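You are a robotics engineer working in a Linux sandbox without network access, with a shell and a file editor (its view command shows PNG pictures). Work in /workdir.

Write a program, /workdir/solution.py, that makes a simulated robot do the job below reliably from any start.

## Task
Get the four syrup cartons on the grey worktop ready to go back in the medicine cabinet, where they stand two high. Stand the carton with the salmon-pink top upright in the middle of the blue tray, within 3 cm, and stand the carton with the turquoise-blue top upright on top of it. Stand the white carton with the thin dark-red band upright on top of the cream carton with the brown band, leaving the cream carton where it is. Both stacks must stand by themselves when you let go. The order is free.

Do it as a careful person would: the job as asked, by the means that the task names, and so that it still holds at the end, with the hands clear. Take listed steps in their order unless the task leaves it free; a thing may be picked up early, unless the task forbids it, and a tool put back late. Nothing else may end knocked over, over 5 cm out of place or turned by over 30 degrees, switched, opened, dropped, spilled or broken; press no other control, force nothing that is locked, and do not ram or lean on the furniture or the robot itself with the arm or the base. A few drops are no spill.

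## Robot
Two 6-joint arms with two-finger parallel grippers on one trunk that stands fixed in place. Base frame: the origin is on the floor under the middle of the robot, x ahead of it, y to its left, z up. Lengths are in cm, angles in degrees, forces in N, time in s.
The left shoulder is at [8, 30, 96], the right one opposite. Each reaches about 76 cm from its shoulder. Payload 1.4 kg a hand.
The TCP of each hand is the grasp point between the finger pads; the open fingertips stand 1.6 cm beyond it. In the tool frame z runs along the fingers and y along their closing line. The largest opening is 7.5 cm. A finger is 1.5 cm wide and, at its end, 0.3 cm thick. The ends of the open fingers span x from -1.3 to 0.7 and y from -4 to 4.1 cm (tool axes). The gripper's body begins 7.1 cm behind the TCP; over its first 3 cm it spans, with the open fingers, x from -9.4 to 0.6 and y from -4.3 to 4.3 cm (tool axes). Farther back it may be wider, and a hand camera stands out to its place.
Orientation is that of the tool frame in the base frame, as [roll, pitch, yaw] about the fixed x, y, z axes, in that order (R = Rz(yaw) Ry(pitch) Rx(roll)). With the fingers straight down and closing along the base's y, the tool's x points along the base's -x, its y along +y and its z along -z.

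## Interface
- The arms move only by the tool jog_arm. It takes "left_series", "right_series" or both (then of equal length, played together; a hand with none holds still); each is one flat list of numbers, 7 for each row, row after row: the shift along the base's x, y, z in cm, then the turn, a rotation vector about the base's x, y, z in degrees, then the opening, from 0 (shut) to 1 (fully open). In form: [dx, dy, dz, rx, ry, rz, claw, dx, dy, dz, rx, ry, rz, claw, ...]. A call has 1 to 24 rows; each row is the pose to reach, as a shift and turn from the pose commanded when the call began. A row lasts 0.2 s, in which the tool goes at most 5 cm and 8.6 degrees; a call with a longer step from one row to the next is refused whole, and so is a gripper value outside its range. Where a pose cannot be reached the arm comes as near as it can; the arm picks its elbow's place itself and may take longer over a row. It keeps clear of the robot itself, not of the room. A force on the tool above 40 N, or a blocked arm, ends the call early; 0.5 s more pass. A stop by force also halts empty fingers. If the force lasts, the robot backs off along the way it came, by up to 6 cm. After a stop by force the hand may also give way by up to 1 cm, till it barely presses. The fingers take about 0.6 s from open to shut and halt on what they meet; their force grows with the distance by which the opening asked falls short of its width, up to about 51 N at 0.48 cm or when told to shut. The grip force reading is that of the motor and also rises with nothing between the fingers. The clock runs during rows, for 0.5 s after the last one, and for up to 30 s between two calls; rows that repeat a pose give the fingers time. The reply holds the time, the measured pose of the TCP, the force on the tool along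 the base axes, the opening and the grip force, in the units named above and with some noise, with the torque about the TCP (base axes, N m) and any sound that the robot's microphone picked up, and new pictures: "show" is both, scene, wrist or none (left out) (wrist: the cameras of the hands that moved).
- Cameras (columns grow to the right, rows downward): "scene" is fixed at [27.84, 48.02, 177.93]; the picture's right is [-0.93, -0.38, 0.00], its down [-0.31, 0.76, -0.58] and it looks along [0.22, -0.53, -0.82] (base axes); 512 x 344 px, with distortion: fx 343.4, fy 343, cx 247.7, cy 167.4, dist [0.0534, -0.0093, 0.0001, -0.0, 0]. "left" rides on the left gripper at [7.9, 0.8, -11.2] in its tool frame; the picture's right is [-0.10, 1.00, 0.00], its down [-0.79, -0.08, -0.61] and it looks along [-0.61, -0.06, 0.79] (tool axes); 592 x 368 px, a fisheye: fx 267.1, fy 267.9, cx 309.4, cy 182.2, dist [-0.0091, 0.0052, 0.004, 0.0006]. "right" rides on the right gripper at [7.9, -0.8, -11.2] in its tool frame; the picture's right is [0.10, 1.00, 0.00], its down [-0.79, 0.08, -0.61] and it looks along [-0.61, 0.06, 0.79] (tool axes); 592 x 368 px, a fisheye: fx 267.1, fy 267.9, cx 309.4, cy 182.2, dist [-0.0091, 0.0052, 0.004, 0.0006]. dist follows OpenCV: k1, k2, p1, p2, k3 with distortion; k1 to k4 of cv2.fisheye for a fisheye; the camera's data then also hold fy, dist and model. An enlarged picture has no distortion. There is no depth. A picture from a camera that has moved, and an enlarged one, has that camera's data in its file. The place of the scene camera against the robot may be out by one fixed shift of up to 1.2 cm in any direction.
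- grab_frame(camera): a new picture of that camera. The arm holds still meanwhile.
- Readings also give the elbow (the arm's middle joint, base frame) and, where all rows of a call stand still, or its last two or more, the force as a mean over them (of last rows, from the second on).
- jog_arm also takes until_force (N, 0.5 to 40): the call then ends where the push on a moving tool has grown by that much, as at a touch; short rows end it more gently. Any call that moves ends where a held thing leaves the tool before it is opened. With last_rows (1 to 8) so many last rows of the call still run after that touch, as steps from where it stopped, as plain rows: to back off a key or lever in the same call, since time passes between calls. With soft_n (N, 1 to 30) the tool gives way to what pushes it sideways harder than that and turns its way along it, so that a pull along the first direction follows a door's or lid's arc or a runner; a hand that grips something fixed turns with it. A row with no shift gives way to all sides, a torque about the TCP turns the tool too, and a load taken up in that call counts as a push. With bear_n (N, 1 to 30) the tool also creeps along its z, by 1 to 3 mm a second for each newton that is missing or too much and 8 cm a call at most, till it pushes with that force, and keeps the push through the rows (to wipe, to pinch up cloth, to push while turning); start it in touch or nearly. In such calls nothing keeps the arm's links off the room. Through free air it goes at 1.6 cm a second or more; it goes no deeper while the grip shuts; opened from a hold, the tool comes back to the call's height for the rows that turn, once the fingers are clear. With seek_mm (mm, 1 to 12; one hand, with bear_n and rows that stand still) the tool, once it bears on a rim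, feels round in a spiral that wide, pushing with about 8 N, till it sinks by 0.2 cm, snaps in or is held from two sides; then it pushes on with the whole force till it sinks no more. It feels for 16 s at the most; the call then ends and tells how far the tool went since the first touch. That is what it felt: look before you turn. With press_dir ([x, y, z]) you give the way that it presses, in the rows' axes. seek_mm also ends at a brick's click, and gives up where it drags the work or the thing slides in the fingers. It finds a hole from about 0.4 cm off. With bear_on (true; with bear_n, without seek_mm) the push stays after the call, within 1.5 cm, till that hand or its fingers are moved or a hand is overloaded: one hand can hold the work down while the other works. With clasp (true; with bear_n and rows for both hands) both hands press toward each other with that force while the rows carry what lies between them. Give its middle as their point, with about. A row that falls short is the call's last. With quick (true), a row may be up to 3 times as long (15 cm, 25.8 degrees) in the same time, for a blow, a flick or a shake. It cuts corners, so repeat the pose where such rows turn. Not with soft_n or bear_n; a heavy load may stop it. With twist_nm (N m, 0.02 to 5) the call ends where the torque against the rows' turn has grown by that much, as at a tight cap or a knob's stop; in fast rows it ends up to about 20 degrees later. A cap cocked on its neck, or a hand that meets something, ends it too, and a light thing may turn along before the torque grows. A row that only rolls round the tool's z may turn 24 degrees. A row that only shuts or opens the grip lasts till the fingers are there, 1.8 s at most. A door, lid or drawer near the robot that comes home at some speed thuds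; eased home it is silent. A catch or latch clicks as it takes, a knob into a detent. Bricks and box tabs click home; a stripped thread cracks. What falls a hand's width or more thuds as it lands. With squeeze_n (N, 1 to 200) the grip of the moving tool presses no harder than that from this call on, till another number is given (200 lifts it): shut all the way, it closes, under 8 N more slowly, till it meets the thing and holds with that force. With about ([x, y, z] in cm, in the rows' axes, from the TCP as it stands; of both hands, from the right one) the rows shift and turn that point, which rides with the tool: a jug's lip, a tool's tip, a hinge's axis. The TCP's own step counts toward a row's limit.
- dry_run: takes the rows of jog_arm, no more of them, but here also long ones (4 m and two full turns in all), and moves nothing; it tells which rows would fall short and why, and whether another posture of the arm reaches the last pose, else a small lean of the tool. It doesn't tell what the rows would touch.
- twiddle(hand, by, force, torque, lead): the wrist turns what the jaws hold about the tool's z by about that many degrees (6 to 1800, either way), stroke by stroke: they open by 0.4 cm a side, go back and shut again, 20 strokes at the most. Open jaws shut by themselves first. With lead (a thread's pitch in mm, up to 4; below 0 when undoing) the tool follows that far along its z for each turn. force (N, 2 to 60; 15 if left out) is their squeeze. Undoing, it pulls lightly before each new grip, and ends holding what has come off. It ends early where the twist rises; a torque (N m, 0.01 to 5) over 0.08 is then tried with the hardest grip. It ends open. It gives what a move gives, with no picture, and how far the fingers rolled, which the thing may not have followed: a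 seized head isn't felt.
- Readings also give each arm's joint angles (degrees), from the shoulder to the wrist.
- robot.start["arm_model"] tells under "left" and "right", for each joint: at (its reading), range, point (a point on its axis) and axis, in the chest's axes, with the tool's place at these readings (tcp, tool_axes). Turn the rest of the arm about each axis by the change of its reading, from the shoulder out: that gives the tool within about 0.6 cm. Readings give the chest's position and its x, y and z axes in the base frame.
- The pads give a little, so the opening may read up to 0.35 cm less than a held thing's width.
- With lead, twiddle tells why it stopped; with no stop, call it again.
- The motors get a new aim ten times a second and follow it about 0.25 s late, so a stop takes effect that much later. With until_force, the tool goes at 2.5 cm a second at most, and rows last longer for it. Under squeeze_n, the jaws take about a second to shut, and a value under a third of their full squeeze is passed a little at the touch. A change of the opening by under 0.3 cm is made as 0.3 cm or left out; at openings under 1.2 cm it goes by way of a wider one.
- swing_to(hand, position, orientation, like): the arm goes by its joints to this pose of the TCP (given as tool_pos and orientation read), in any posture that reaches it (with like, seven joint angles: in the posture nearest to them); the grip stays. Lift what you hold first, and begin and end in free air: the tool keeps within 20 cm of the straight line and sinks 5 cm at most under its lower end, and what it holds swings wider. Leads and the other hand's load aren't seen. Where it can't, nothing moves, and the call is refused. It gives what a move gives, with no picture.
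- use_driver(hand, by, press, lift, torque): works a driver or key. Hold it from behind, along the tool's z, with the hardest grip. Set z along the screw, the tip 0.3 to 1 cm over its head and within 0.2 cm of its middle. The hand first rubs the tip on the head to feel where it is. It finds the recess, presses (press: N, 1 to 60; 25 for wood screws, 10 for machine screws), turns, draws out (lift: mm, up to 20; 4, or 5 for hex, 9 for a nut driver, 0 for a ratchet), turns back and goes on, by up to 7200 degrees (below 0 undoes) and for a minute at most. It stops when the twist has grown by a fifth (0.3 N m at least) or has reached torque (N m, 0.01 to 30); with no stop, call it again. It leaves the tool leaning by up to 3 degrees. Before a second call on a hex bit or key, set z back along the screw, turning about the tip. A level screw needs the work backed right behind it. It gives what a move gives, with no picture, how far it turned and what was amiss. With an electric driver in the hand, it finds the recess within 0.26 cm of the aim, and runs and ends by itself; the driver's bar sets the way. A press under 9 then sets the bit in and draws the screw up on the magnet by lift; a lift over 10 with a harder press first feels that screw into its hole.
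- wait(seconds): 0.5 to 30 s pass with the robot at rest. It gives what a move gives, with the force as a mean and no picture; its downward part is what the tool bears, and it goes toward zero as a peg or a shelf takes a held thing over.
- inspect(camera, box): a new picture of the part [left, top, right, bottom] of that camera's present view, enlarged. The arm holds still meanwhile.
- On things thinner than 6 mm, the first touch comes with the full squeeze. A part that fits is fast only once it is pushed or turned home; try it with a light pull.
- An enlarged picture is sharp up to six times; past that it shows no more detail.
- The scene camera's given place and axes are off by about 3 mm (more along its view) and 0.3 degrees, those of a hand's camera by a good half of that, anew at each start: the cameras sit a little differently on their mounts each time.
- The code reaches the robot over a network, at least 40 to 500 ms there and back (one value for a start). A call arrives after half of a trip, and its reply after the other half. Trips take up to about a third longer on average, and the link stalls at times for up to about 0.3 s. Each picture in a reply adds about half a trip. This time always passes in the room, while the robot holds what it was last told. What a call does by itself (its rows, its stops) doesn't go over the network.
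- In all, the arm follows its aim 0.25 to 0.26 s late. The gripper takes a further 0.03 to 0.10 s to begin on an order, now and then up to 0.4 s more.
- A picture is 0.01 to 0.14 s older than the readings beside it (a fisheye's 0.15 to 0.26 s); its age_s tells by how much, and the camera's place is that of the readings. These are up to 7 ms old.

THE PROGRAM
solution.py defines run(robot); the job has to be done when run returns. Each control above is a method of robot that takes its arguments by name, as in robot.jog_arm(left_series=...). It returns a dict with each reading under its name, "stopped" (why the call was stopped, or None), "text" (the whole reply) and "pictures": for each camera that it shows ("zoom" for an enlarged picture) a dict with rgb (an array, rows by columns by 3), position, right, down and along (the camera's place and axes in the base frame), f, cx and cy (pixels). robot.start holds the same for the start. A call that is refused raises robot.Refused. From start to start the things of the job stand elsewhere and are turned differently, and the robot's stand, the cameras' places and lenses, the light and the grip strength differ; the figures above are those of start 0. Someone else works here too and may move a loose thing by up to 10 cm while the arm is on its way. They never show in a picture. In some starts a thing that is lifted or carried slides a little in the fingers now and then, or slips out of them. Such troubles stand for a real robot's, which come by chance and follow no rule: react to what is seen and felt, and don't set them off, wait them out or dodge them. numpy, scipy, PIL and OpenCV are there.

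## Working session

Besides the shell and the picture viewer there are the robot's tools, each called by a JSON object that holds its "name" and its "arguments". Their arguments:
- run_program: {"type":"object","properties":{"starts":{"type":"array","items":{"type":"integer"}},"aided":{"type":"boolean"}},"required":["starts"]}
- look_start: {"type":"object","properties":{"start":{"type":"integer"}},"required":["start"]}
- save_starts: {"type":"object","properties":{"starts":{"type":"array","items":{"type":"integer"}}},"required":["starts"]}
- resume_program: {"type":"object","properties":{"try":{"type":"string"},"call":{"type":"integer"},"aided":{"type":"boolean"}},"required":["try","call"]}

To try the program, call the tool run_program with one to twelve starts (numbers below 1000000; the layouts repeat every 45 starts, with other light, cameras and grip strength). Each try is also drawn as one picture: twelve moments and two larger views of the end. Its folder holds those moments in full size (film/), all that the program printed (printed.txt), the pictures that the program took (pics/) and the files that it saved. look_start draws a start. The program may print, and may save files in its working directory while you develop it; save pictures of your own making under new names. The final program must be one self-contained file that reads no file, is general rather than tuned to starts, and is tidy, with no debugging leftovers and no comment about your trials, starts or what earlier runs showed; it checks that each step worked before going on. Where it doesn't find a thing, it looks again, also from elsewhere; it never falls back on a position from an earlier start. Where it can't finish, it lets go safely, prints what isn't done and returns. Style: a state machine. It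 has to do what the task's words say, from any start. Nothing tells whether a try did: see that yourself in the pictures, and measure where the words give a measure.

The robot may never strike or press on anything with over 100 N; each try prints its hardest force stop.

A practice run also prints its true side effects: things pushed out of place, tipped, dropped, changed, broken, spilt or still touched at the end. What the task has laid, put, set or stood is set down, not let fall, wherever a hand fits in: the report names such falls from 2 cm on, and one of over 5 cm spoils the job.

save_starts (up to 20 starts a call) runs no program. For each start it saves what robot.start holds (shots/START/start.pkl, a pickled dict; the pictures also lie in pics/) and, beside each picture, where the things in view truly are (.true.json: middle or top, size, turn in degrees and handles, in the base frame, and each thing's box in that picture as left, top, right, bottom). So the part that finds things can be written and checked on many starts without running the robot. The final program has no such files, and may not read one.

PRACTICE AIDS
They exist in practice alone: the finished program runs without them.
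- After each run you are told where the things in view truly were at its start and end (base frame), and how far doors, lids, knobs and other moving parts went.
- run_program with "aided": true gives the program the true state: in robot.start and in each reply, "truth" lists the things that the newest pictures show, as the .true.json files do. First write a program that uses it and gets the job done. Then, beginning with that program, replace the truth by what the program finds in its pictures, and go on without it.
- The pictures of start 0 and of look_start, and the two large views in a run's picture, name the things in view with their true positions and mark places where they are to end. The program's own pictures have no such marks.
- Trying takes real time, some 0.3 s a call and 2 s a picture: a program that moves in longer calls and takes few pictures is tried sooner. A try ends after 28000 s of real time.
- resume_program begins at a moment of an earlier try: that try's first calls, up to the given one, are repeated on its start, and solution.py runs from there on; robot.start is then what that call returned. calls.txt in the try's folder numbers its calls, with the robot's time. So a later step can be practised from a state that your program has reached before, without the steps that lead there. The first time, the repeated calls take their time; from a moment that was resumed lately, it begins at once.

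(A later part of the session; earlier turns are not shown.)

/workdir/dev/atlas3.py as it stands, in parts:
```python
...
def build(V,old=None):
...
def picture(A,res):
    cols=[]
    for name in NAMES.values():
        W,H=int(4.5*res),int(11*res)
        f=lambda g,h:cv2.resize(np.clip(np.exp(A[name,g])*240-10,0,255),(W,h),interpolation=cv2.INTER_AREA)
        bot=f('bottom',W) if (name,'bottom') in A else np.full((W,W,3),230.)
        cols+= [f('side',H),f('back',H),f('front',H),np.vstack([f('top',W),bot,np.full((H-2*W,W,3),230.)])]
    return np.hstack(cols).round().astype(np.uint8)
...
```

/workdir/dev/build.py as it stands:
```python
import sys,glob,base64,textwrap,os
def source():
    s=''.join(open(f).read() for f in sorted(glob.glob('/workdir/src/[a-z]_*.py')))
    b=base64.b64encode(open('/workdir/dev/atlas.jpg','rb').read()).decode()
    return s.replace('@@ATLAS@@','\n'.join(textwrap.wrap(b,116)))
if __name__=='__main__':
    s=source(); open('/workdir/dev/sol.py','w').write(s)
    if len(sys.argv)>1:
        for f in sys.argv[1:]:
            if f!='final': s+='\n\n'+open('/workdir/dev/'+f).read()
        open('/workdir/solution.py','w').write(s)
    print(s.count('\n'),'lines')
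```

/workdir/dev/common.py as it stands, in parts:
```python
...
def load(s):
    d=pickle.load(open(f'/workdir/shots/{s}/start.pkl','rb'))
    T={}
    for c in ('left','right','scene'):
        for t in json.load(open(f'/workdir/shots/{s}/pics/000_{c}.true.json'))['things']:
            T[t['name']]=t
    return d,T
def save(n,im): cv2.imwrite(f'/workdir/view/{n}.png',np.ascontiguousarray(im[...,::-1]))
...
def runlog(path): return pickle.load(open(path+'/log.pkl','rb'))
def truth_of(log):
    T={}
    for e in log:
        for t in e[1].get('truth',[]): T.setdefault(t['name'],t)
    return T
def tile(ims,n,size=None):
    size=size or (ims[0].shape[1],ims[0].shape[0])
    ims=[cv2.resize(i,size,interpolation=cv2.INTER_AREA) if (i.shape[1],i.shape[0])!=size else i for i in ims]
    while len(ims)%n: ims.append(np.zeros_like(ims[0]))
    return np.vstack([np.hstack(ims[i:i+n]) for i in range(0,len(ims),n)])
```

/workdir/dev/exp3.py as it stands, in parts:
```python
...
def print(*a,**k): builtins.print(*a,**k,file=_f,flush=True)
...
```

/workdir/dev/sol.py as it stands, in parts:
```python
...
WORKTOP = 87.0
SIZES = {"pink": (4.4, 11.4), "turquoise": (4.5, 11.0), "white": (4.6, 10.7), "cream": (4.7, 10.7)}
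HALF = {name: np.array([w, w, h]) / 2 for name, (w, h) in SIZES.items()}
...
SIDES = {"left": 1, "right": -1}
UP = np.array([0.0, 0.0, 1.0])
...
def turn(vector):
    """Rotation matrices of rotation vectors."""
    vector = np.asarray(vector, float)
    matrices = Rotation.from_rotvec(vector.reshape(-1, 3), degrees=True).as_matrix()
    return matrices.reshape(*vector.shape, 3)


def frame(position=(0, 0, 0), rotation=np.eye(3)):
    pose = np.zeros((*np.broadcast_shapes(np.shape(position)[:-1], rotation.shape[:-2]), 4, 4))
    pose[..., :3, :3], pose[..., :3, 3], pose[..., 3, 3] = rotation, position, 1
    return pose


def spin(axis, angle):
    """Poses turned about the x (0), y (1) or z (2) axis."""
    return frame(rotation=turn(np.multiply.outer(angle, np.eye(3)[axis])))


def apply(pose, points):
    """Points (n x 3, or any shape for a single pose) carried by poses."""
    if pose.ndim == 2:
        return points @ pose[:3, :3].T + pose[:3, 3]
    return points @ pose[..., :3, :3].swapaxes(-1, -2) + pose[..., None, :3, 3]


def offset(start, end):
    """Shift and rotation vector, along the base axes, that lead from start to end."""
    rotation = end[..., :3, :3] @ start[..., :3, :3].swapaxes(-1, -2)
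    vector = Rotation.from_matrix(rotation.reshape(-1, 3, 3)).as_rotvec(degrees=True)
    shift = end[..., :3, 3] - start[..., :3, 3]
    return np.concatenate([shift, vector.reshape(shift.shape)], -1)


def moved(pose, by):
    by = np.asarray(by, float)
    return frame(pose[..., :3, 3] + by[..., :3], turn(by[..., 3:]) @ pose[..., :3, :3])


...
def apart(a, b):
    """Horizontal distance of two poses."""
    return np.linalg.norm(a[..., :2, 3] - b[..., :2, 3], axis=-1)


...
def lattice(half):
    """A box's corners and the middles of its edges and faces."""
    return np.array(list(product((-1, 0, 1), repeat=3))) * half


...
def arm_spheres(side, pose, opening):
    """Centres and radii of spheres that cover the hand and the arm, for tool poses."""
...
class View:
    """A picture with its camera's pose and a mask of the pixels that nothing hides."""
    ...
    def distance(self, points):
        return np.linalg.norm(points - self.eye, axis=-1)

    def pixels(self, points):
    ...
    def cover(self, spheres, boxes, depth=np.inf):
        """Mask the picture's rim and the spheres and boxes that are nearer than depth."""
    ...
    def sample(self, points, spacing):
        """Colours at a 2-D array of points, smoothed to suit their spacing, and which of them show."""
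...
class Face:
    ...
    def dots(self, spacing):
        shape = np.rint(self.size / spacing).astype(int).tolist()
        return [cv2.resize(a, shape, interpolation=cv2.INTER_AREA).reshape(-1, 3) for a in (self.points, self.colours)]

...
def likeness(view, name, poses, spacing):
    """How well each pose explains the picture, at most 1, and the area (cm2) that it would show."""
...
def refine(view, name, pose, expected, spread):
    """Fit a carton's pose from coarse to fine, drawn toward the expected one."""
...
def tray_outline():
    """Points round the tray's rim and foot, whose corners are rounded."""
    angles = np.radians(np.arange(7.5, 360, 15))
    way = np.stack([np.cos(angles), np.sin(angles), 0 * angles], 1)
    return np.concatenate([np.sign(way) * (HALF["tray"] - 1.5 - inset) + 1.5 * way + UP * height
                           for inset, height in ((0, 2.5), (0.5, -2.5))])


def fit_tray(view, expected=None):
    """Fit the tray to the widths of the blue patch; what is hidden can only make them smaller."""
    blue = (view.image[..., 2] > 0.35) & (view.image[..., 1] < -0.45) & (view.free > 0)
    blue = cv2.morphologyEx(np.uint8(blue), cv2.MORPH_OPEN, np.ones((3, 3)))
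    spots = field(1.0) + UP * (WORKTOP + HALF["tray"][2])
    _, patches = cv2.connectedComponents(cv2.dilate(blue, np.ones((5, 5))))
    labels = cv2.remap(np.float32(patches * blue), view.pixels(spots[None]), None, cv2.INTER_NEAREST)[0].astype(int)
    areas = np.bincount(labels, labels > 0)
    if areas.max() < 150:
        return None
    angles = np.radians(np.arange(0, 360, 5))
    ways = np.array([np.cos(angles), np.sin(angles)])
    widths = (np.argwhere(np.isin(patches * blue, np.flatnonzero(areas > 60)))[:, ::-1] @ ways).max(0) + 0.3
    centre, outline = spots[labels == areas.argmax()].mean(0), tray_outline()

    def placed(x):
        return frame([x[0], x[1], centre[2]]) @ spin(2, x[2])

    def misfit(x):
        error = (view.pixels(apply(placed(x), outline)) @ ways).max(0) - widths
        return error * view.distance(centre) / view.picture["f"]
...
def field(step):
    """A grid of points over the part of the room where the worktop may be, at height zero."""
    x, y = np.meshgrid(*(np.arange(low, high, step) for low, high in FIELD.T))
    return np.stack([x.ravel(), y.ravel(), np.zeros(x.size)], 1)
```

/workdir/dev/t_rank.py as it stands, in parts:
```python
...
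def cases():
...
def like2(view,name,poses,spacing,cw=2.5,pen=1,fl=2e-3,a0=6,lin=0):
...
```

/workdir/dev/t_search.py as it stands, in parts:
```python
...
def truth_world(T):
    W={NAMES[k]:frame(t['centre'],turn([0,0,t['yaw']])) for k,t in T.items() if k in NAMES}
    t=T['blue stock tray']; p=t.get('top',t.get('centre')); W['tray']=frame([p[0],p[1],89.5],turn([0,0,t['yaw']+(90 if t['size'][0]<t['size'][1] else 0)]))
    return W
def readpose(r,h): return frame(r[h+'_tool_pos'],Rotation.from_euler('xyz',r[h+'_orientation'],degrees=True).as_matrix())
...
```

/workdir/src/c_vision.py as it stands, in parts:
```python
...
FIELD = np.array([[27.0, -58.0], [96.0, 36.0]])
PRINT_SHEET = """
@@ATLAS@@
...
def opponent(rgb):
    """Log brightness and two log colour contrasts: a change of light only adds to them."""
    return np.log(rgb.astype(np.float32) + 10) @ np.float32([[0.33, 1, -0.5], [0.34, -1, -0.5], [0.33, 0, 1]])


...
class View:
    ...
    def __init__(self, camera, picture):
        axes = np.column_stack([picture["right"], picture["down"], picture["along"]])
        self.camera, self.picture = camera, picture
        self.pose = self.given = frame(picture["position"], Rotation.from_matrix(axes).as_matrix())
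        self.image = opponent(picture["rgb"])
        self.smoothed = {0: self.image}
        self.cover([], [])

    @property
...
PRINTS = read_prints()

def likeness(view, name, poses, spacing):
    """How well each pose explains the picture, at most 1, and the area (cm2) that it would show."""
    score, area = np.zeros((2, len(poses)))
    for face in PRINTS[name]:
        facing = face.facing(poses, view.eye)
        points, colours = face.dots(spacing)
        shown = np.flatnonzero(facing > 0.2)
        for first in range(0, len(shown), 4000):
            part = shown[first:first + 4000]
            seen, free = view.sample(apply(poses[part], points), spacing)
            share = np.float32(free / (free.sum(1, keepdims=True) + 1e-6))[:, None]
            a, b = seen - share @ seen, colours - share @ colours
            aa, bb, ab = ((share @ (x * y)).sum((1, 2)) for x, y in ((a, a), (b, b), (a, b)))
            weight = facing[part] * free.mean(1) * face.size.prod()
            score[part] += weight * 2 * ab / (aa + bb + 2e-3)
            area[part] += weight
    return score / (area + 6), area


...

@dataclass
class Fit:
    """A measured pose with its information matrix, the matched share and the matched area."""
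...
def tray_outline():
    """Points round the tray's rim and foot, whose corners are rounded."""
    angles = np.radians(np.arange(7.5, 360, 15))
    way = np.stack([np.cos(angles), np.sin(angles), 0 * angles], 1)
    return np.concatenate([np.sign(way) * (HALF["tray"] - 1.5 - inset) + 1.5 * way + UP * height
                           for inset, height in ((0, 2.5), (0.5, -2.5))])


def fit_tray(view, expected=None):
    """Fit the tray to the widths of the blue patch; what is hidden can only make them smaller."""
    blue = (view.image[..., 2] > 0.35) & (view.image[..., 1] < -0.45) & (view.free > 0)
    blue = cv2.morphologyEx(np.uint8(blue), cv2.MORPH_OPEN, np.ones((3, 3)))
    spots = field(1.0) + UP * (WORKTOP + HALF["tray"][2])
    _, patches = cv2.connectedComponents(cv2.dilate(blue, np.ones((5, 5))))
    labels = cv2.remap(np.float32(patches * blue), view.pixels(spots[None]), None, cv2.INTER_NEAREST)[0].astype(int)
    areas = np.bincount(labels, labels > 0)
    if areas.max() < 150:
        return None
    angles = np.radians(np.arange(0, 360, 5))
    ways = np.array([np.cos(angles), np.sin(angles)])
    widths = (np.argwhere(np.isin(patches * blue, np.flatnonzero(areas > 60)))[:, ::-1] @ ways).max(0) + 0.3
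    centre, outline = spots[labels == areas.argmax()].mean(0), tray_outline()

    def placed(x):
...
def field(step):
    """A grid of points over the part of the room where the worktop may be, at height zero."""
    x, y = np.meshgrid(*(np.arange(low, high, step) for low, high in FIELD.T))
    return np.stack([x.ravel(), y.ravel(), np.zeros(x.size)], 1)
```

```bash
cd /workdir/dev && cat > t_rank2.py <<'EOF'
from t_rank import *
def cases2():
    yield from cases()
    for s in range(0,60):
        d,T=load(s); W=truth_world(T); v=View('scene',d['pictures']['scene']); sp=[arm_spheres(h,readpose(d,h),7.5) for h in SIDES]; v.cover(sp,[])
        yield str(s),v,W,sp
def sift2(view,name,poses,spread,keep,rng,stages,last):
    for spacing,count,shrink,copies in stages:
        poses = poses[np.argsort(-sol.likeness(view, name, poses, spacing)[0])[:count]]
        steps = rng.multivariate_normal(np.zeros(6), spread * shrink ** 2, (copies, len(poses)))
        poses = np.concatenate([poses, moved(poses, steps).reshape(-1, 4, 4)])
    poses, best = poses[np.argsort(-sol.likeness(view, name, poses, last)[0])], []
    while len(poses) and len(best) < keep:
        best.append(poses[0])
        poses = poses[np.linalg.norm(offset(poses[0], poses) * [1, 1, 1, 0.06, 0.06, 0.06], axis=1) > 2]
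    return best
if __name__=='__main__':
  rng=np.random.default_rng(0); C=[]
  for p,v,W,sp in cases2():
    v.grey=np.median(v.image.reshape(-1,3),0)
    for n in SIZES:
        if n not in W: continue
        v.cover([],[]); a=likeness(v,n,W[n][None],.5)[1]; v.cover(sp,[(W[m],HALF[m]) for m in W if m not in (n,'tray')],v.distance(W[n][:3,3])); b=likeness(v,n,W[n][None],.5)[1]; v.cover(sp,[])
        if b/a>.85 and n in('cream','white'): C.append((p,v,W,n))
  print(len(C))
  for kw,step,stages in eval(sys.argv[1]):
    sol.likeness=lambda *a:like2(*a,**kw); R=[]; t0=time.time()
    for p,v,W,n in C:
        P=frame(field(step)[:,None]+UP*(WORKTOP+HALF[n][2]),turn(np.outer(np.arange(0,360,22.5),UP))).reshape(-1,4,4)
        B=np.array(sift2(v,n,P,np.diag([.5,.5,0,0,0,8.])**2,5,rng,stages,.5)); d=apart(B,W[n]); k=np.flatnonzero(d<2.5)
        R.append(k[0] if len(k) else 9)
    print(kw,step,stages,np.bincount(R),[(c[0],c[3][0]) for c,r in zip(C,R) if r==9],round((time.time()-t0)/len(C),2),flush=True)
EOF
(python t_rank2.py "[(dict(cw=5,pen=15),1.5,((1.1,150,1,12),(.7,60,.4,12))),(dict(cw=5,pen=15),1.5,((1.5,1500,1,6),(.9,200,.6,10),(.7,60,.4,10))),(dict(cw=5,pen=15,fl=.01,lin=1),1.5,((1.5,1500,1,6),(.9,200,.6,10),(.7,60,.4,10)))]" & python t_rank2.py "[(dict(cw=5,pen=15),1.5,((1.1,1000,1,8),(.7,100,.4,10))),(dict(cw=7,pen=40),1.5,((1.1,1000,1,8),(.7,100,.4,10))),(dict(cw=5,pen=30,fl=.02,lin=1),1.5,((1.1,1000,1,8),(.7,100,.4,10)))]"; wait)
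```

```text
120
{'cw': 5, 'pen': 15} 1.5 ((1.1, 150, 1, 12), (0.7, 60, 0.4, 12)) [103   3   3   1   0   0   0   0   0  10] [('start24', 'c'), ('14', 'c'), ('24', 'c'), ('32', 'c'), ('33', 'c'), ('39', 'c'), ('46', 'c'), ('57', 'c'), ('59', 'w'), ('59', 'c')] 0.41
120
{'cw': 5, 'pen': 15} 1.5 ((1.1, 1000, 1, 8), (0.7, 100, 0.4, 10)) [102   8   2   0   1   0   0   0   0   7] [('24', 'c'), ('32', 'c'), ('33', 'c'), ('46', 'c'), ('57', 'c'), ('59', 'w'), ('59', 'c')] 0.56
{'cw': 5, 'pen': 15} 1.5 ((1.5, 1500, 1, 6), (0.9, 200, 0.6, 10), (0.7, 60, 0.4, 10)) [106   3   1   0   0   0   0   0   0  10] [('start24', 'c'), ('24', 'c'), ('32', 'c'), ('33', 'c'), ('39', 'c'), ('46', 'c'), ('49', 'w'), ('57', 'c'), ('59', 'w'), ('59', 'c')] 0.4
{'cw': 7, 'pen': 40} 1.5 ((1.1, 1000, 1, 8), (0.7, 100, 0.4, 10)) [101  11   2   2   0   0   0   0   0   4] [('24', 'c'), ('57', 'c'), ('59', 'w'), ('59', 'c')] 0.58
{'cw': 5, 'pen': 15, 'fl': 0.01, 'lin': 1} 1.5 ((1.5, 1500, 1, 6), (0.9, 200, 0.6, 10), (0.7, 60, 0.4, 10)) [107   1   0   1   0   0   0   0   0  11] [('start24', 'c'), ('10', 'w'), ('24', 'c'), ('33', 'c'), ('39', 'c'), ('46', 'c'), ('49', 'w'), ('54', 'w'), ('57', 'c'), ('59', 'w'), ('59', 'c')] 0.41
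{'cw': 5, 'pen': 30, 'fl': 0.02, 'lin': 1} 1.5 ((1.1, 1000, 1, 8), (0.7, 100, 0.4, 10)) [102   3   1   2   0   0   0   0   0  12] [('start24', 'c'), ('_start7', 'w'), ('7', 'w'), ('10', 'w'), ('24', 'c'), ('33', 'c'), ('39', 'c'), ('46', 'c'), ('54', 'w'), ('57', 'c'), ('59', 'w'), ('59', 'c')] 0.55
```

```bash
cd /workdir/dev && cat > t_fail.py <<'EOF'
from t_rank2 import *
rng=np.random.default_rng(0); ims=[]
sol.likeness=lambda *a:like2(*a,cw=5,pen=15)
for p,v,W,sp in cases2():
    if p not in ('24','32','33','46','57','59'): continue
    v.grey=np.median(v.image.reshape(-1,3),0); n='cream'
    P=frame(field(1.5)[:,None]+UP*(WORKTOP+HALF[n][2]),turn(np.outer(np.arange(0,360,22.5),UP))).reshape(-1,4,4)
    B=np.array(sift2(v,n,P,np.diag([.5,.5,0,0,0,8.])**2,5,rng,((1.1,1000,1,8),(.7,100,.4,10)),.5))
    Q=moved(W[n],rng.normal(size=(3000,6))*[.7,.7,.3,0,0,2]); s=sol.likeness(v,n,Q,.5)[0]; T=Q[s.argmax()]
    print(p,v.grey,sol.likeness(v,n,B,.5)[0],'true',s.max(),sol.likeness(v,n,T[None],1.1)[0],'compare',[round(refine(v,n,b,b,np.diag([.5,.5,.3,.3,.3,8.])**2).quality,2) for b in [*B,T]])
    im=v.picture['rgb'].copy()
    for b,c in zip([*B,T],[(255,0,0)]*5+[(0,255,0)]): cv2.polylines(im,[cv2.convexHull(v.pixels(apply(b,lattice(HALF[n]+.5))).astype(np.int32))],True,c)
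    ims.append(im)
save('a',tile(ims,3))
EOF
python t_fail.py
```

```text
24 [ 5.08  0.01 -0.05] [0.46 0.46 0.46 0.44 0.39] true 0.2650544665363212 [0.12] compare [np.float64(0.13), np.float64(0.13), np.float64(0.13), np.float64(0.14), np.float64(0.12), np.float64(0.5)]
32 [ 5.02  0.04 -0.08] [0.46 0.43 0.42 0.32 0.32] true 0.42117402677674665 [0.26] compare [np.float64(0.06), np.float64(0.06), np.float64(0.04), np.float64(0.05), np.float64(0.05), np.float64(0.34)]
33 [5.16 0.01 0.01] [0.25 0.24 0.24 0.24 0.24] true 0.3300952370261494 [0.21] compare [np.float64(0.3), np.float64(0.08), np.float64(0.07), np.float64(0.62), np.float64(0.62), np.float64(0.38)]
46 [ 5.06 -0.01  0.03] [0.43 0.43 0.42 0.42 0.41] true 0.4163082717815883 [0.38] compare [np.float64(0.4), np.float64(0.41), np.float64(0.41), np.float64(0.39), np.float64(0.48), np.float64(0.52)]
57 [ 5.17  0.01 -0.02] [0.47 0.46 0.46 0.45 0.45] true 0.4012317487112824 [0.36] compare [np.float64(0.53), np.float64(0.64), np.float64(0.49), np.float64(0.52), np.float64(0.46), np.float64(0.43)]
59 [ 4.92  0.03 -0.04] [0.44 0.43 0.41 0.35 0.32] true 0.13104516259049173 [0.08] compare [np.float64(0.7), np.float64(0.67), np.float64(0.6), np.float64(0.52), np.float64(0.49), np.float64(0.23)]
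```

View /workdir/view/a.png

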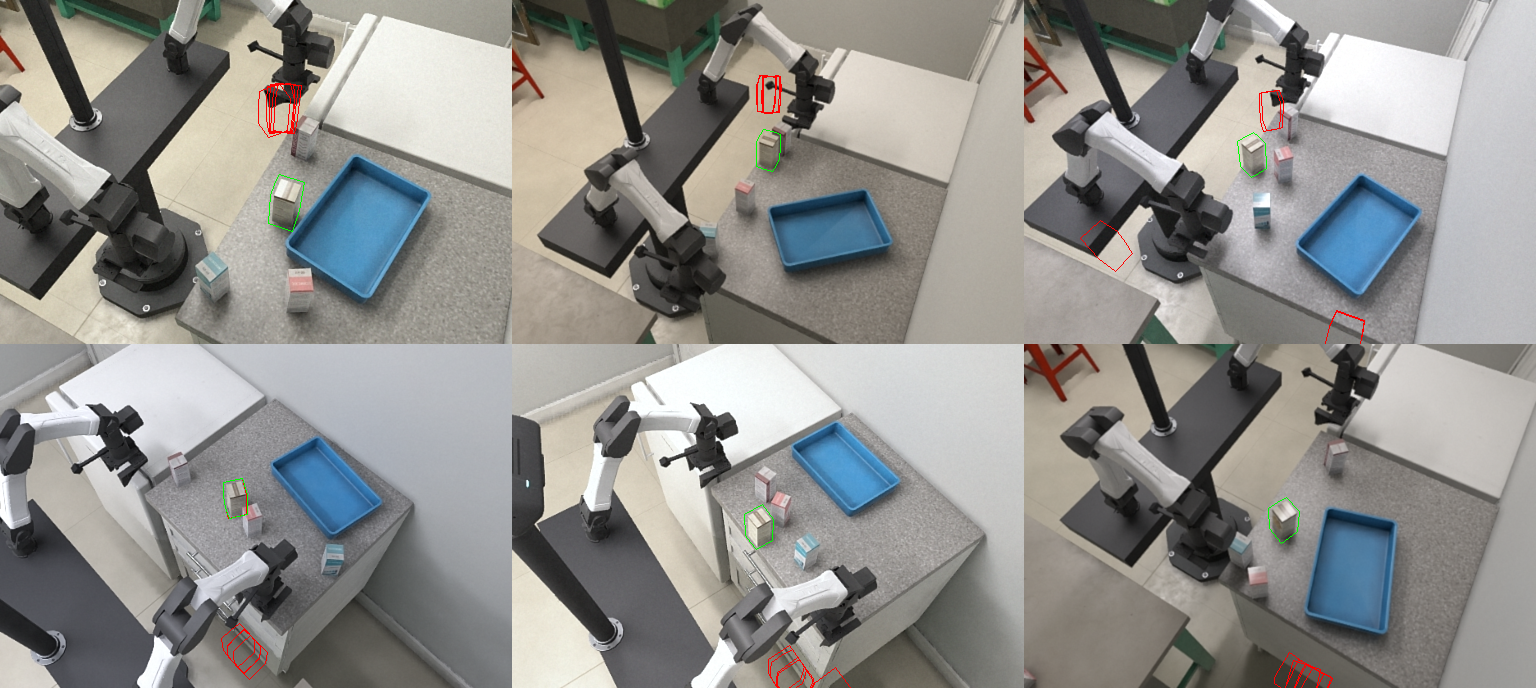

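```bash
cd /workdir/dev && cat > t_rank3.py <<'EOF'
from t_rank2 import *
def proposals(view,name,rest,cw,count,step=.4,fl=2e-3):
    face=max(PRINTS[name],key=lambda f:rest[2,:3]@f.normal); wt=np.float32([1,cw,cw])
    x,y=np.meshgrid(*(np.arange(lo,hi,step) for lo,hi in FIELD.T)); grid=np.dstack([x,y,0*x])
    plan,free=view.sample(grid+UP*apply(rest,face.centre)[2],step); plan=(plan-plan.mean((0,1)))*wt
    points,colours=face.dots(step); colours=(colours-colours.mean(0))*wt/len(colours); bb=(colours**2).sum()*len(colours); out=[]
    for pose in spin(2,np.arange(0,360,12.))@rest:
        cells=np.rint(apply(pose,points)[:,1::-1]/step).astype(int); r=np.abs(cells).max(); K=np.zeros((4,2*r+1,2*r+1),np.float32)
        np.add.at(K.transpose(1,2,0),tuple(cells.T+r),np.c_[colours,np.full(len(cells),1/len(cells))])
        ab=sum(cv2.filter2D(plan[...,c],-1,K[c]) for c in range(3)); aa=(cv2.filter2D(plan**2,-1,K[3])-cv2.filter2D(plan,-1,K[3])**2).sum(2)
        score=ab/np.sqrt((aa+.15*bb)*bb); score*=free*(score>=cv2.dilate(score,np.ones((3,3))))
        best=np.argsort(-score.ravel())[:count]; out.append(frame(grid.reshape(-1,3)[best])@pose)
    return np.concatenate(out)
def sift3(view,name,poses,spread,keep,rng,stages,last):
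    for spacing,count,shrink,copies in stages:
        poses = poses[np.argsort(-sol.likeness(view, name, poses, spacing)[0])[:count]]
        steps = rng.multivariate_normal(np.zeros(6), spread * shrink ** 2, (copies, len(poses)))
        poses = np.concatenate([poses, moved(poses, steps).reshape(-1, 4, 4)])
    poses, best = poses[np.argsort(-sol.likeness(view, name, poses, last)[0])], []
    while len(poses) and len(best) < keep:
        best.append(poses[0])
        poses = poses[apart(poses[0],poses)>4]
    return best
if __name__=='__main__':
  rng=np.random.default_rng(0); C=[]
  for p,v,W,sp in cases2():
    v.grey=np.median(v.image.reshape(-1,3),0)
    for n in SIZES:
        if n not in W: continue
        v.cover([],[]); a=likeness(v,n,W[n][None],.5)[1]; v.cover(sp,[(W[m],HALF[m]) for m in W if m not in (n,'tray')],v.distance(W[n][:3,3])); b=likeness(v,n,W[n][None],.5)[1]; v.cover(sp,[])
        if b/a>.85 and n in('cream','white'): C.append((p,v,W,n))
  for kw,cw,count,stages in eval(sys.argv[1]):
    sol.likeness=lambda *a:like2(*a,**kw); R=[]; t0=time.time()
    for p,v,W,n in C:
        P=proposals(v,n,frame(UP*(WORKTOP+HALF[n][2])),cw,count)
        B=np.array(sift3(v,n,P,np.diag([.25,.25,.2,0,0,5.])**2,5,rng,stages,.4)); d=apart(B,W[n]); k=np.flatnonzero(d<2.5)
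        R.append(k[0] if len(k) else 9)
    print(kw,cw,count,stages,np.bincount(R),[(c[0],c[3][0],int(r)) for c,r in zip(C,R) if r>1],round((time.time()-t0)/len(C),2),flush=True)
EOF
(python t_rank3.py "[(dict(cw=5,pen=15),3,100,((.5,100,1,8),)),(dict(cw=5,pen=15,a0=15),3,30,((.5,100,1,8),)),(dict(cw=5,pen=15),1,100,((.5,100,1,8),))]" & python t_rank3.py "[(dict(cw=7,pen=40),3,100,((.5,100,1,8),)),(dict(cw=3,pen=8),3,100,((.5,100,1,8),)),(dict(cw=5,pen=15),3,10,((.5,100,1,8),))]"; wait)
```

```text
{'cw': 7, 'pen': 40} 3 100 ((0.5, 100, 1, 8),) [110   6   2   0   0   0   0   0   0   2] [('28', 'w', 2), ('42', 'w', 9), ('59', 'w', 2), ('59', 'c', 9)] 0.52
{'cw': 5, 'pen': 15} 3 100 ((0.5, 100, 1, 8),) [111   4   2   0   0   0   0   0   0   3] [('24', 'c', 9), ('28', 'w', 2), ('42', 'w', 9), ('57', 'c', 2), ('59', 'c', 9)] 0.53
{'cw': 5, 'pen': 15, 'a0': 15} 3 30 ((0.5, 100, 1, 8),) [114   2   0   0   0   0   0   0   0   4] [('start24', 'c', 9), ('24', 'c', 9), ('42', 'w', 9), ('59', 'c', 9)] 0.42
{'cw': 3, 'pen': 8} 3 100 ((0.5, 100, 1, 8),) [110   4   1   0   0   0   0   0   0   5] [('start24', 'c', 9), ('24', 'c', 9), ('33', 'c', 9), ('42', 'w', 9), ('57', 'c', 2), ('59', 'c', 9)] 0.5
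{'cw': 5, 'pen': 15} 1 100 ((0.5, 100, 1, 8),) [115   3   0   0   0   0   0   0   0   2] [('24', 'c', 9), ('59', 'c', 9)] 0.47
{'cw': 5, 'pen': 15} 3 10 ((0.5, 100, 1, 8),) [112   2   0   0   0   0   0   0   0   6] [('start24', 'c', 9), ('_start9', 'c', 9), ('24', 'c', 9), ('39', 'c', 9), ('42', 'w', 9), ('59', 'c', 9)] 0.39
```

```bash
cd /workdir && python - <<'EOF'
p='/workdir/src/c_vision.py'; s=open(p).read()
s=s.replace('''        self.image = opponent(picture["rgb"])
''','''        self.image = opponent(picture["rgb"])
        tints = self.image[::4, ::4, 1:].reshape(-1, 2)
        self.image[..., 1:] -= np.median([(0, 0), *tints[np.abs(tints).max(1) < 0.3]], axis=0)
''')
a=s.index('def likeness'); b=s.index('@dataclass\nclass Fit')
s=s[:a]+'''def proposals(view, name, rest):
    """Poses on the worktop, all lying like rest, whose upper face matches a plan of the picture."""
    step, found = 0.4, []
    face = max(PRINTS[name], key=lambda face: rest[2, :3] @ face.normal)
    grid = field(step)
    plan, free = view.sample(grid + UP * apply(rest, face.centre)[2], step)
    plan -= plan.mean((0, 1))
    points, colours = face.dots(step)
    colours -= colours.mean(0)
    contrast = (colours ** 2).sum(1).mean()
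    for pose in spin(2, np.arange(0, 360, 12)) @ rest:
        cells = np.rint(apply(pose, points)[:, 1::-1] / step).astype(int)
        radius = np.abs(cells).max()
        kernel = np.zeros((2 * radius + 1, 2 * radius + 1, 4), np.float32)
        np.add.at(kernel, tuple(cells.T + radius), np.c_[colours, np.ones(len(cells))] / len(cells))
        match = sum(cv2.filter2D(plan[..., i], -1, kernel[..., i]) for i in range(3))
        variance = (cv2.filter2D(plan ** 2, -1, kernel[..., 3]) - cv2.filter2D(plan, -1, kernel[..., 3]) ** 2).sum(2)
        score = match / np.sqrt(variance + 0.15 * contrast)
        score *= free & (score >= cv2.dilate(score, np.ones((3, 3))))
        found.append(frame(grid.reshape(-1, 3)[np.argsort(-score.ravel())[:100]]) @ pose)
    return np.concatenate(found)


def likeness(view, name, poses, spacing=0.5):
    """How well each pose explains the picture (at most 1), and the area in cm2 that it would show."""
    score, area = np.zeros((2, len(poses)))
    for face in PRINTS[name]:
        facing = face.facing(poses, view.eye)
        shown = facing > 0.2
        if not shown.any():
            continue
        points, colours = face.dots(spacing)
        seen, free = view.sample(apply(poses[shown], points), spacing)
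        share = np.float32(free / (free.sum(1, keepdims=True) + 1e-6))[:, None]
        a, b = ((x - share @ x) * np.float32([1, 5, 5]) for x in (seen, colours))
        aa, bb, ab = ((share @ (x * y)).sum((1, 2)) for x, y in ((a, a), (b, b), (a, b)))
        tint = ((share @ (seen - colours))[:, 0, 1:] ** 2).sum(1)
        weight = facing[shown] * free.mean(1) * face.size.prod()
        score[shown] += weight * 2 * ab / (aa + bb + 15 * tint + 2e-3)
        area[shown] += weight
    return score / (area + 10), area


def scatter(poses, spread, count):
    """Random poses round the given ones; spread is a covariance matrix."""
    steps = RANDOM.multivariate_normal(np.zeros(6), spread, (count, len(poses)))
    return np.concatenate([poses, moved(poses, steps).reshape(-1, 4, 4)])


def sift(view, name, poses, spread, keep):
    """The best few separate poses that random steps lead to from many candidates."""
    for count, shrink in ((100, 1), (30, 0.25)):
        poses = scatter(poses[np.argsort(-likeness(view, name, poses)[0])[:count]], spread * shrink, 8)
    poses, best = poses[np.argsort(-likeness(view, name, poses, 0.4)[0])], []
    while len(poses) and len(best) < keep:
        best.append(poses[0])
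        poses = poses[apart(poses[0], poses) > 4]
    return np.array(best)


'''+s[b:]
s=s.replace('''PRINT_SHEET = """''','''RANDOM = np.random.default_rng(0)
PRINT_SHEET = """''')
s=s.replace('''    return np.stack([x.ravel(), y.ravel(), np.zeros(x.size)], 1)''','''    return np.dstack([x, y, np.zeros_like(x)])''')
s=s.replace("view.pixels(spots[None]), None, cv2.INTER_NEAREST)[0].astype(int)\n    areas = np.bincount(labels, labels > 0)","view.pixels(spots), None, cv2.INTER_NEAREST).astype(int)\n    areas = np.bincount(labels.ravel(), labels.ravel() > 0)")
open(p,'w').write(s)
EOF
cd dev && python build.py && cat > t_tray.py <<'EOF'
from t_rank import *
ims=[];E=[]
for p,v,W,sp in cases():
    v.cover(sp,[(W[m],HALF[m]+.3) for m in SIZES])
    f=fit_tray(v); e=offset(W['tray'],f.pose); print(p,e[:2],round((e[5]+90)%180-90,1),round(f.quality,2),f.area,np.diag(np.linalg.inv(f.information[np.ix_([0,1,5],[0,1,5])]))**.5)
    im=v.picture['rgb'].copy(); blue=(v.image[...,2]>.35)&(v.image[...,1]<-.45); im[blue]=im[blue]//2+np.uint8([100,0,0])
    u,w=v.pixels(W['tray'][:3,3]).astype(int); im=cv2.resize(np.pad(im,((90,90),(100,100),(0,0)))[w+15:w+165,u+10:u+190],None,fx=2.2,fy=2.2,interpolation=cv2.INTER_NEAREST)
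    for q in (v.pixels(apply(W['tray'],tray_outline()))-[u-90,w-75]+.5)*2.2-.5: cv2.circle(im,q.round().astype(int).tolist(),1,(255,255,0),-1)
    ims.append(im)
save('a',tile(ims,4))
EOF
python t_tray.py
```

```text
594 lines
_start1 [-0.14  0.5 ] 0.2 0.94 646.0 [0.17 0.27 0.91]
start11 [ 0.22 -0.09] -0.1 1.0 663.0 [0.14 0.2  0.77]
_start2 [ 0.44 -0.2 ] 0.1 0.93 645.0 [0.19 0.19 0.97]
start24 [0.01 0.44] 0.6 0.79 563.0 [0.13 0.29 0.72]
start29 [ 0.28 -0.31] -0.0 0.89 772.0 [0.15 0.29 1.58]
_start3 [0.13 1.15] -0.5 0.58 639.0 [0.21 0.26 1.35]
start38 [0.33 0.31] 1.6 0.82 605.0 [0.22 0.28 1.19]
start40 [ 0.14 -0.52] 0.1 0.88 658.0 [0.16 0.32 1.26]
_start5 [0.13 0.12] 0.9 0.74 567.0 [0.15 0.24 1.02]
_start6 [ 0.04 -0.45] 1.0 0.83 638.0 [0.15 0.23 0.83]
_start7 [0.45 0.37] -1.2 0.86 645.0 [0.23 0.27 1.34]
_start9 [0.18 0.17] -0.6 0.85 651.0 [0.24 0.18 1.59]
```

View /workdir/view/a.png

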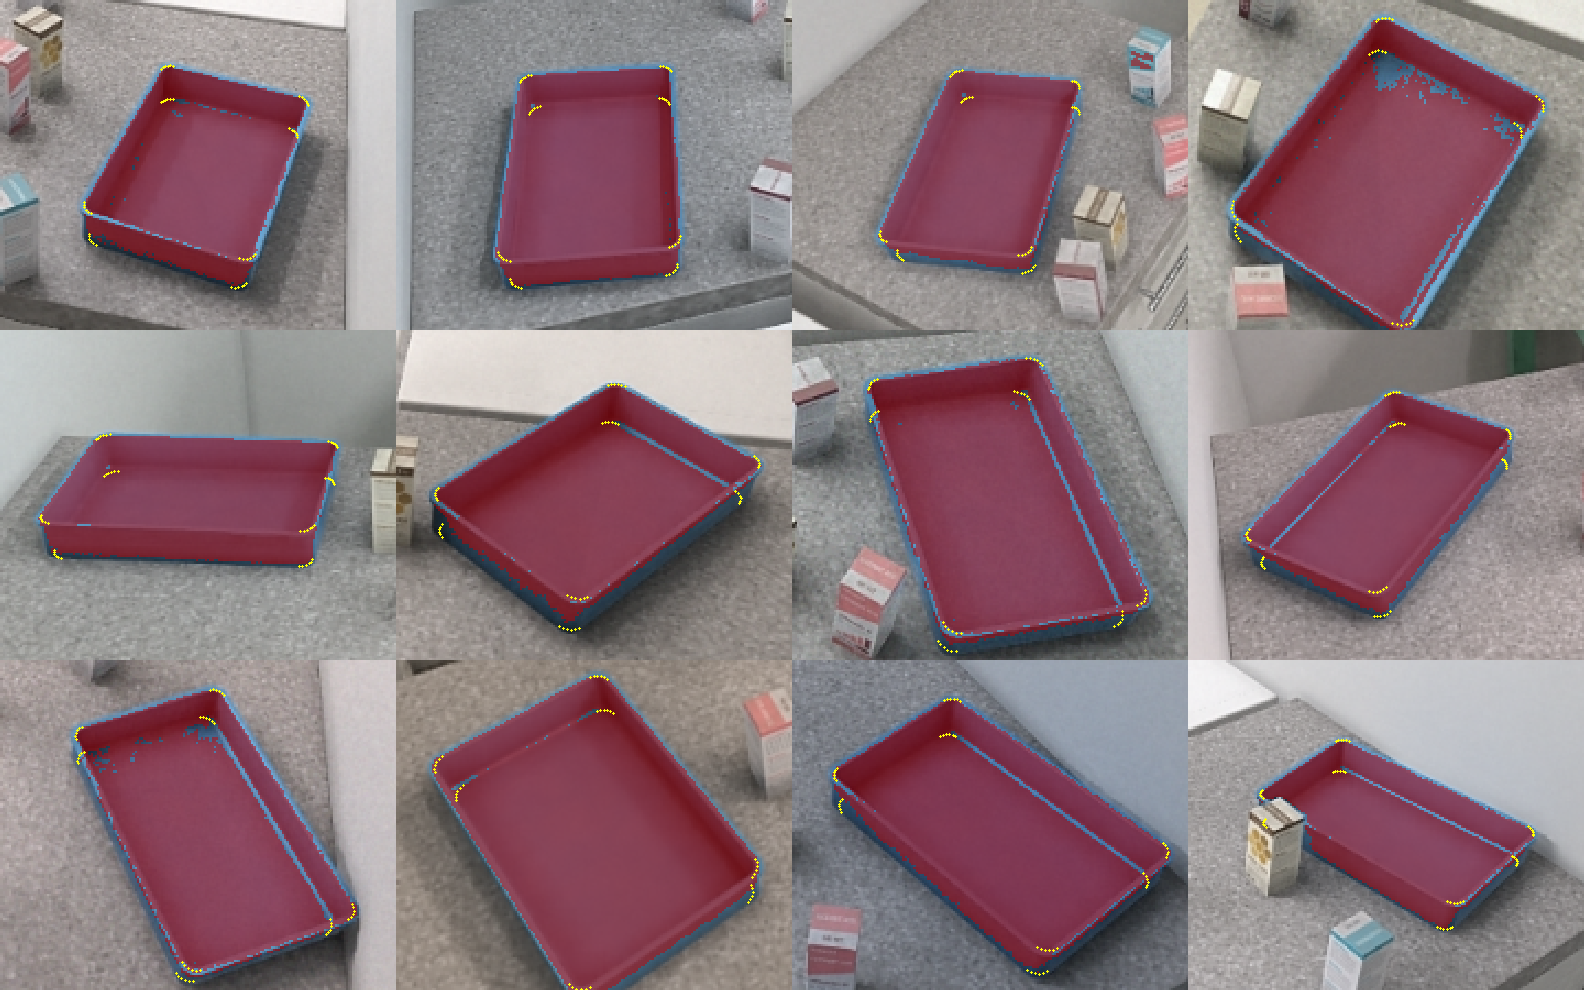

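```bash
cd /workdir/dev && cat > t_tray.py <<'EOF'
from t_rank import *
import build
C=list(cases())
for th in (.25,.35,.45,.55):
  for inset in (.3,.5,.8):
    s=build.source().replace('(view.image[..., 2] > 0.35) & (view.image[..., 1] < -0.45)',f'(view.image[..., 2] > {th/4}) & (view.image[..., 2] - view.image[..., 1] > {th})').replace('(0.5, -2.5)',f'({inset}, -2.5)')
    G={'__name__':'__main__'}; exec(s,G); E=[]
    for p,v,W,sp in C:
        v.cover(sp,[(W[m],HALF[m]+.3) for m in SIZES])
        f=G['fit_tray'](v); e=offset(W['tray'],f.pose); E.append([*e[:2],(e[5]+90)%180-90,f.quality])
    E=np.array(E); print(th,inset,E.mean(0),E.std(0),np.abs(E).max(0)[:3])
EOF
python t_tray.py
```

```text
0.25 0.3 [ 0.36 -0.03 -1.16  0.55] [0.27 0.12 1.23 0.07] [0.7  0.24 3.15]
0.25 0.5 [ 0.21 -0.03 -1.12  0.51] [0.32 0.37 1.78 0.07] [0.69 0.57 3.29]
0.25 0.8 [ 0.08 -0.13 -1.02  0.46] [0.38 0.73 1.98 0.05] [0.63 0.92 3.54]
0.35 0.3 [ 0.3  -0.02 -0.81  0.63] [0.2  0.1  1.18 0.08] [0.56 0.18 3.04]
0.35 0.5 [ 0.22 -0.04 -0.83  0.56] [0.22 0.28 1.67 0.08] [0.51 0.41 3.25]
0.35 0.8 [ 0.06 -0.11 -0.91  0.49] [0.34 0.63 1.74 0.06] [0.6  0.77 3.25]
0.45 0.3 [ 0.19  0.   -0.64  0.68] [0.19 0.17 0.98 0.09] [0.43 0.3  2.7 ]
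0.45 0.5 [ 0.21  0.   -0.86  0.59] [0.25 0.14 1.09 0.1 ] [0.45 0.25 2.95]
0.45 0.8 [-0.09 -0.07 -0.48  0.51] [0.36 0.49 1.36 0.08] [0.64 0.62 2.55]
0.55 0.3 [ 0.2   0.06 -0.45  0.77] [0.16 0.23 0.82 0.07] [0.48 0.43 1.69]
0.55 0.5 [ 0.22  0.03 -0.56  0.66] [0.18 0.08 0.89 0.08] [0.42 0.15 2.09]
0.55 0.8 [ 0.09 -0.01 -0.83  0.53] [0.27 0.41 1.01 0.08] [0.47 0.57 2.1 ]
```

```bash
cd /workdir/dev && cat > t_tray.py <<'EOF'
from t_rank import *
import build
C=list(cases())
for th in (.4,.55):
 for off in (-.8,-.4,0):
  for inset,r in ((0,1.5),(.3,1.5),(.3,1.)):
    s=build.source().replace('(view.image[..., 2] > 0.35) & (view.image[..., 1] < -0.45)',f'(view.image[..., 2] > {th/4}) & (view.image[..., 2] - view.image[..., 1] > {th})').replace('(0.5, -2.5)',f'({inset}, -2.5)').replace('.max(0) + 0.3',f'.max(0) + {off}').replace('- 1.5 - inset) + 1.5',f'- {r} - inset) + {r}')
    G={'__name__':'__main__'}; exec(s,G); E=[]
    for p,v,W,sp in C:
        v.cover(sp,[(W[m],HALF[m]+.3) for m in SIZES])
        f=G['fit_tray'](v); e=offset(W['tray'],f.pose); E.append([*e[:2],(e[5]+90)%180-90,f.quality])
    E=np.array(E); print(th,off,inset,r,E.mean(0),E.std(0),np.abs(E).max(0)[:3])
EOF
python t_tray.py
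```

```text
0.4 -0.8 0 1.5 [ 0.21  0.07 -0.45  0.91] [0.25 0.64 0.91 0.07] [0.65 0.87 1.87]
0.4 -0.8 0.3 1.5 [ 0.13  0.03 -0.32  0.95] [0.14 0.3  0.55 0.05] [0.4  0.45 1.  ]
0.4 -0.8 0.3 1.0 [ 0.13  0.04 -0.2   0.97] [0.17 0.39 0.59 0.06] [0.5  0.54 1.2 ]
0.4 -0.4 0 1.5 [ 0.21  0.06 -0.43  0.91] [0.22 0.58 0.8  0.07] [0.61 0.78 1.6 ]
0.4 -0.4 0.3 1.5 [ 0.17  0.02 -0.38  0.87] [0.13 0.25 0.68 0.09] [0.42 0.42 1.56]
0.4 -0.4 0.3 1.0 [ 0.12  0.03 -0.22  0.97] [0.15 0.34 0.57 0.05] [0.43 0.48 1.  ]
0.4 0 0 1.5 [ 0.22  0.06 -0.41  0.83] [0.21 0.53 0.77 0.05] [0.62 0.72 1.55]
0.4 0 0.3 1.5 [ 0.2   0.01 -0.65  0.78] [0.17 0.19 0.86 0.09] [0.45 0.36 2.4 ]
0.4 0 0.3 1.0 [ 0.13  0.03 -0.29  0.93] [0.14 0.28 0.71 0.06] [0.41 0.43 1.26]
0.55 -0.8 0 1.5 [ 0.25  0.09 -0.35  0.82] [0.29 0.72 1.3  0.1 ] [0.76 0.91 3.14]
0.55 -0.8 0.3 1.5 [ 0.14  0.06 -0.2   0.94] [0.16 0.34 0.74 0.07] [0.44 0.44 1.39]
0.55 -0.8 0.3 1.0 [ 0.17  0.05 -0.07  0.88] [0.21 0.48 0.71 0.1 ] [0.61 0.66 1.65]
0.55 -0.4 0 1.5 [ 0.22  0.09 -0.42  0.88] [0.25 0.64 1.06 0.07] [0.73 0.82 2.28]
0.55 -0.4 0.3 1.5 [ 0.14  0.05 -0.22  0.94] [0.14 0.31 0.69 0.04] [0.42 0.41 1.15]
0.55 -0.4 0.3 1.0 [ 0.14  0.06 -0.12  0.96] [0.17 0.39 0.61 0.06] [0.49 0.5  1.03]
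0.55 0 0 1.5 [ 0.21  0.08 -0.38  0.89] [0.23 0.59 0.94 0.07] [0.7  0.74 1.92]
0.55 0 0.3 1.5 [ 0.16  0.05 -0.32  0.86] [0.14 0.27 0.72 0.07] [0.44 0.43 1.16]
0.55 0 0.3 1.0 [ 0.12  0.06 -0.12  0.96] [0.15 0.35 0.58 0.04] [0.44 0.44 1.  ]
```

```bash
cd /workdir/dev && cat > t_tray2.py <<'EOF'
from t_rank import *
errs=pickle.load(open('scene_err.pkl','rb')); D=[]
ang=np.radians(np.arange(0,360,5)); ways=np.array([np.cos(ang),np.sin(ang)])
for th in (.4,.5):
  D=[]
  for path in sorted(glob.glob('../runs/006_*')):
    L=runlog(path); W=truth_world(truth_of(L))
    for tag,r,_ in L[1:]:
        for cam,pic in r.get('pictures',{}).items():
            if cam=='scene' or tag=='tray':
                v=View('scene',pic); v.pose=moved(v.given,-errs[path][:6]); v.cover([],[(W[m],HALF[m]+.3) for m in SIZES])
                m=np.zeros_like(v.free); cv2.fillConvexPoly(m,cv2.convexHull(v.pixels(apply(W['tray'],lattice(HALF['tray']+2))).astype(np.int32)),1)
                blue=cv2.morphologyEx(np.uint8((v.image[...,2]>th/4)&(v.image[...,2]-v.image[...,1]>th))*m*v.free,cv2.MORPH_OPEN,np.ones((3,3)))
                if cam=='scene': D.append((v,W['tray'],(np.argwhere(blue)[:,::-1]@ways).max(0),cam))
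                elif th==.4 and path.endswith('start1'): print(pic['f'])
  a=np.radians(np.arange(7.5,360,15)); way=np.stack([np.cos(a),np.sin(a),0*a],1)
  def outline(x): return np.concatenate([np.sign(way)*(HALF['tray']-r-i)+r*way+UP*h for i,r,h in ((0,x[0],2.5),(0,x[0],2.5-x[4]),(x[1],x[2],-2.5))])
  def res(x): return np.concatenate([((v.pixels(apply(moved(T,[x[5],0,0,0,0,0]),outline(x)))@ways).max(0)-w-x[3])*v.distance(T[:3,3])/v.picture['f'] for v,T,w,c in D])
  o=least_squares(res,[1.2,.5,1.2,.1,.3,.1],loss='cauchy',f_scale=.2,diff_step=1e-2); print(th,len(D),o.x,np.median(np.abs(o.fun)))
EOF
python t_tray2.py
```

```text
1092.6
0.4 12 [ 0.92  0.72  0.78 -0.93  1.77  0.03] 0.11387641000369617
0.5 12 [ 0.96  0.76  0.63 -0.74  1.54  0.03] 0.10552887403894842
```

```bash
cd /workdir && python - <<'EOF'
p='/workdir/src/c_vision.py'; s=open(p).read()
s=s.replace('(view.image[..., 2] > 0.35) & (view.image[..., 1] < -0.45)','(view.image[..., 2] > 0.12) & (view.image[..., 2] - view.image[..., 1] > 0.5)').replace('.max(0) + 0.3','.max(0) - 0.7')
s=s.replace('''(HALF["tray"] - 1.5 - inset) + 1.5 * way + UP * height
                           for inset, height in ((0, 2.5), (0.5, -2.5))])''','''(HALF["tray"] - 0.9 - inset) + 0.9 * way + UP * height
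                           for inset, height in ((0, 2.5), (0, 1), (0.75, -2.5))])''')
open(p,'w').write(s)
EOF
cd dev && python build.py && cat > t_tray.py <<'EOF'
from t_rank import *
errs=pickle.load(open('scene_err.pkl','rb'))
for path in sorted(glob.glob('../runs/006_*')):
    L=runlog(path); W=truth_world(truth_of(L)); print(path[-7:],end=' ')
    for tag,r,_ in L[1:]:
        for cam,pic in r.get('pictures',{}).items():
            if cam=='scene' or tag=='tray':
                v=View('scene',pic); v.pose=moved(v.given,-errs[path][:6]); v.cover([],[(W[m],HALF[m]+.3) for m in SIZES])
                f=fit_tray(v); e=offset(W['tray'],f.pose); print(cam,e[:2],round((e[5]+90)%180-90,1),round(f.quality,2),end=' | ')
    print()
EOF
python t_tray.py
```

```text
594 lines
_start1 scene [-0.02 -0.11] 0.1 1.0 | zoom [ 0.07 -0.31] -0.7 0.92 | 
start11 scene [0.21 0.07] -0.2 0.96 | zoom [0.06 0.36] -0.9 0.86 | 
_start2 scene [0.13 0.06] 0.5 1.0 | zoom [-0.16  0.25] -0.1 0.99 | 
start24 scene [-0.01 -0.05] 0.6 0.99 | zoom [-0.07  0.2 ] -0.1 0.81 | 
start29 scene [0.15 0.08] -1.0 0.96 | zoom [0.02 0.26] -1.0 0.94 | 
_start3 scene [-0.1  -0.08] 0.0 1.0 | zoom [-0.06 -0.31] -0.4 1.0 | 
start38 scene [-0.03 -0.05] 0.2 1.0 | zoom [ 0.   -0.16] 0.8 0.97 | 
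start40 scene [ 0.16 -0.05] 0.2 1.0 | zoom [0.14 0.24] -0.4 0.96 | 
_start5 scene [-0.06  0.05] 0.3 1.0 | zoom [ 0.08 -0.02] 0.8 0.94 | 
_start6 scene [ 0.11 -0.01] 0.0 1.0 | zoom [-0.06 -0.29] 1.0 0.74 | 
_start7 scene [-0.13 -0.06] -0.4 1.0 | zoom [-0.28 -0.31] 0.0 0.94 | 
_start9 scene [-0.1   0.08] -0.4 0.89 | zoom [-0.07 -0.13] -0.9 0.92 | 
```

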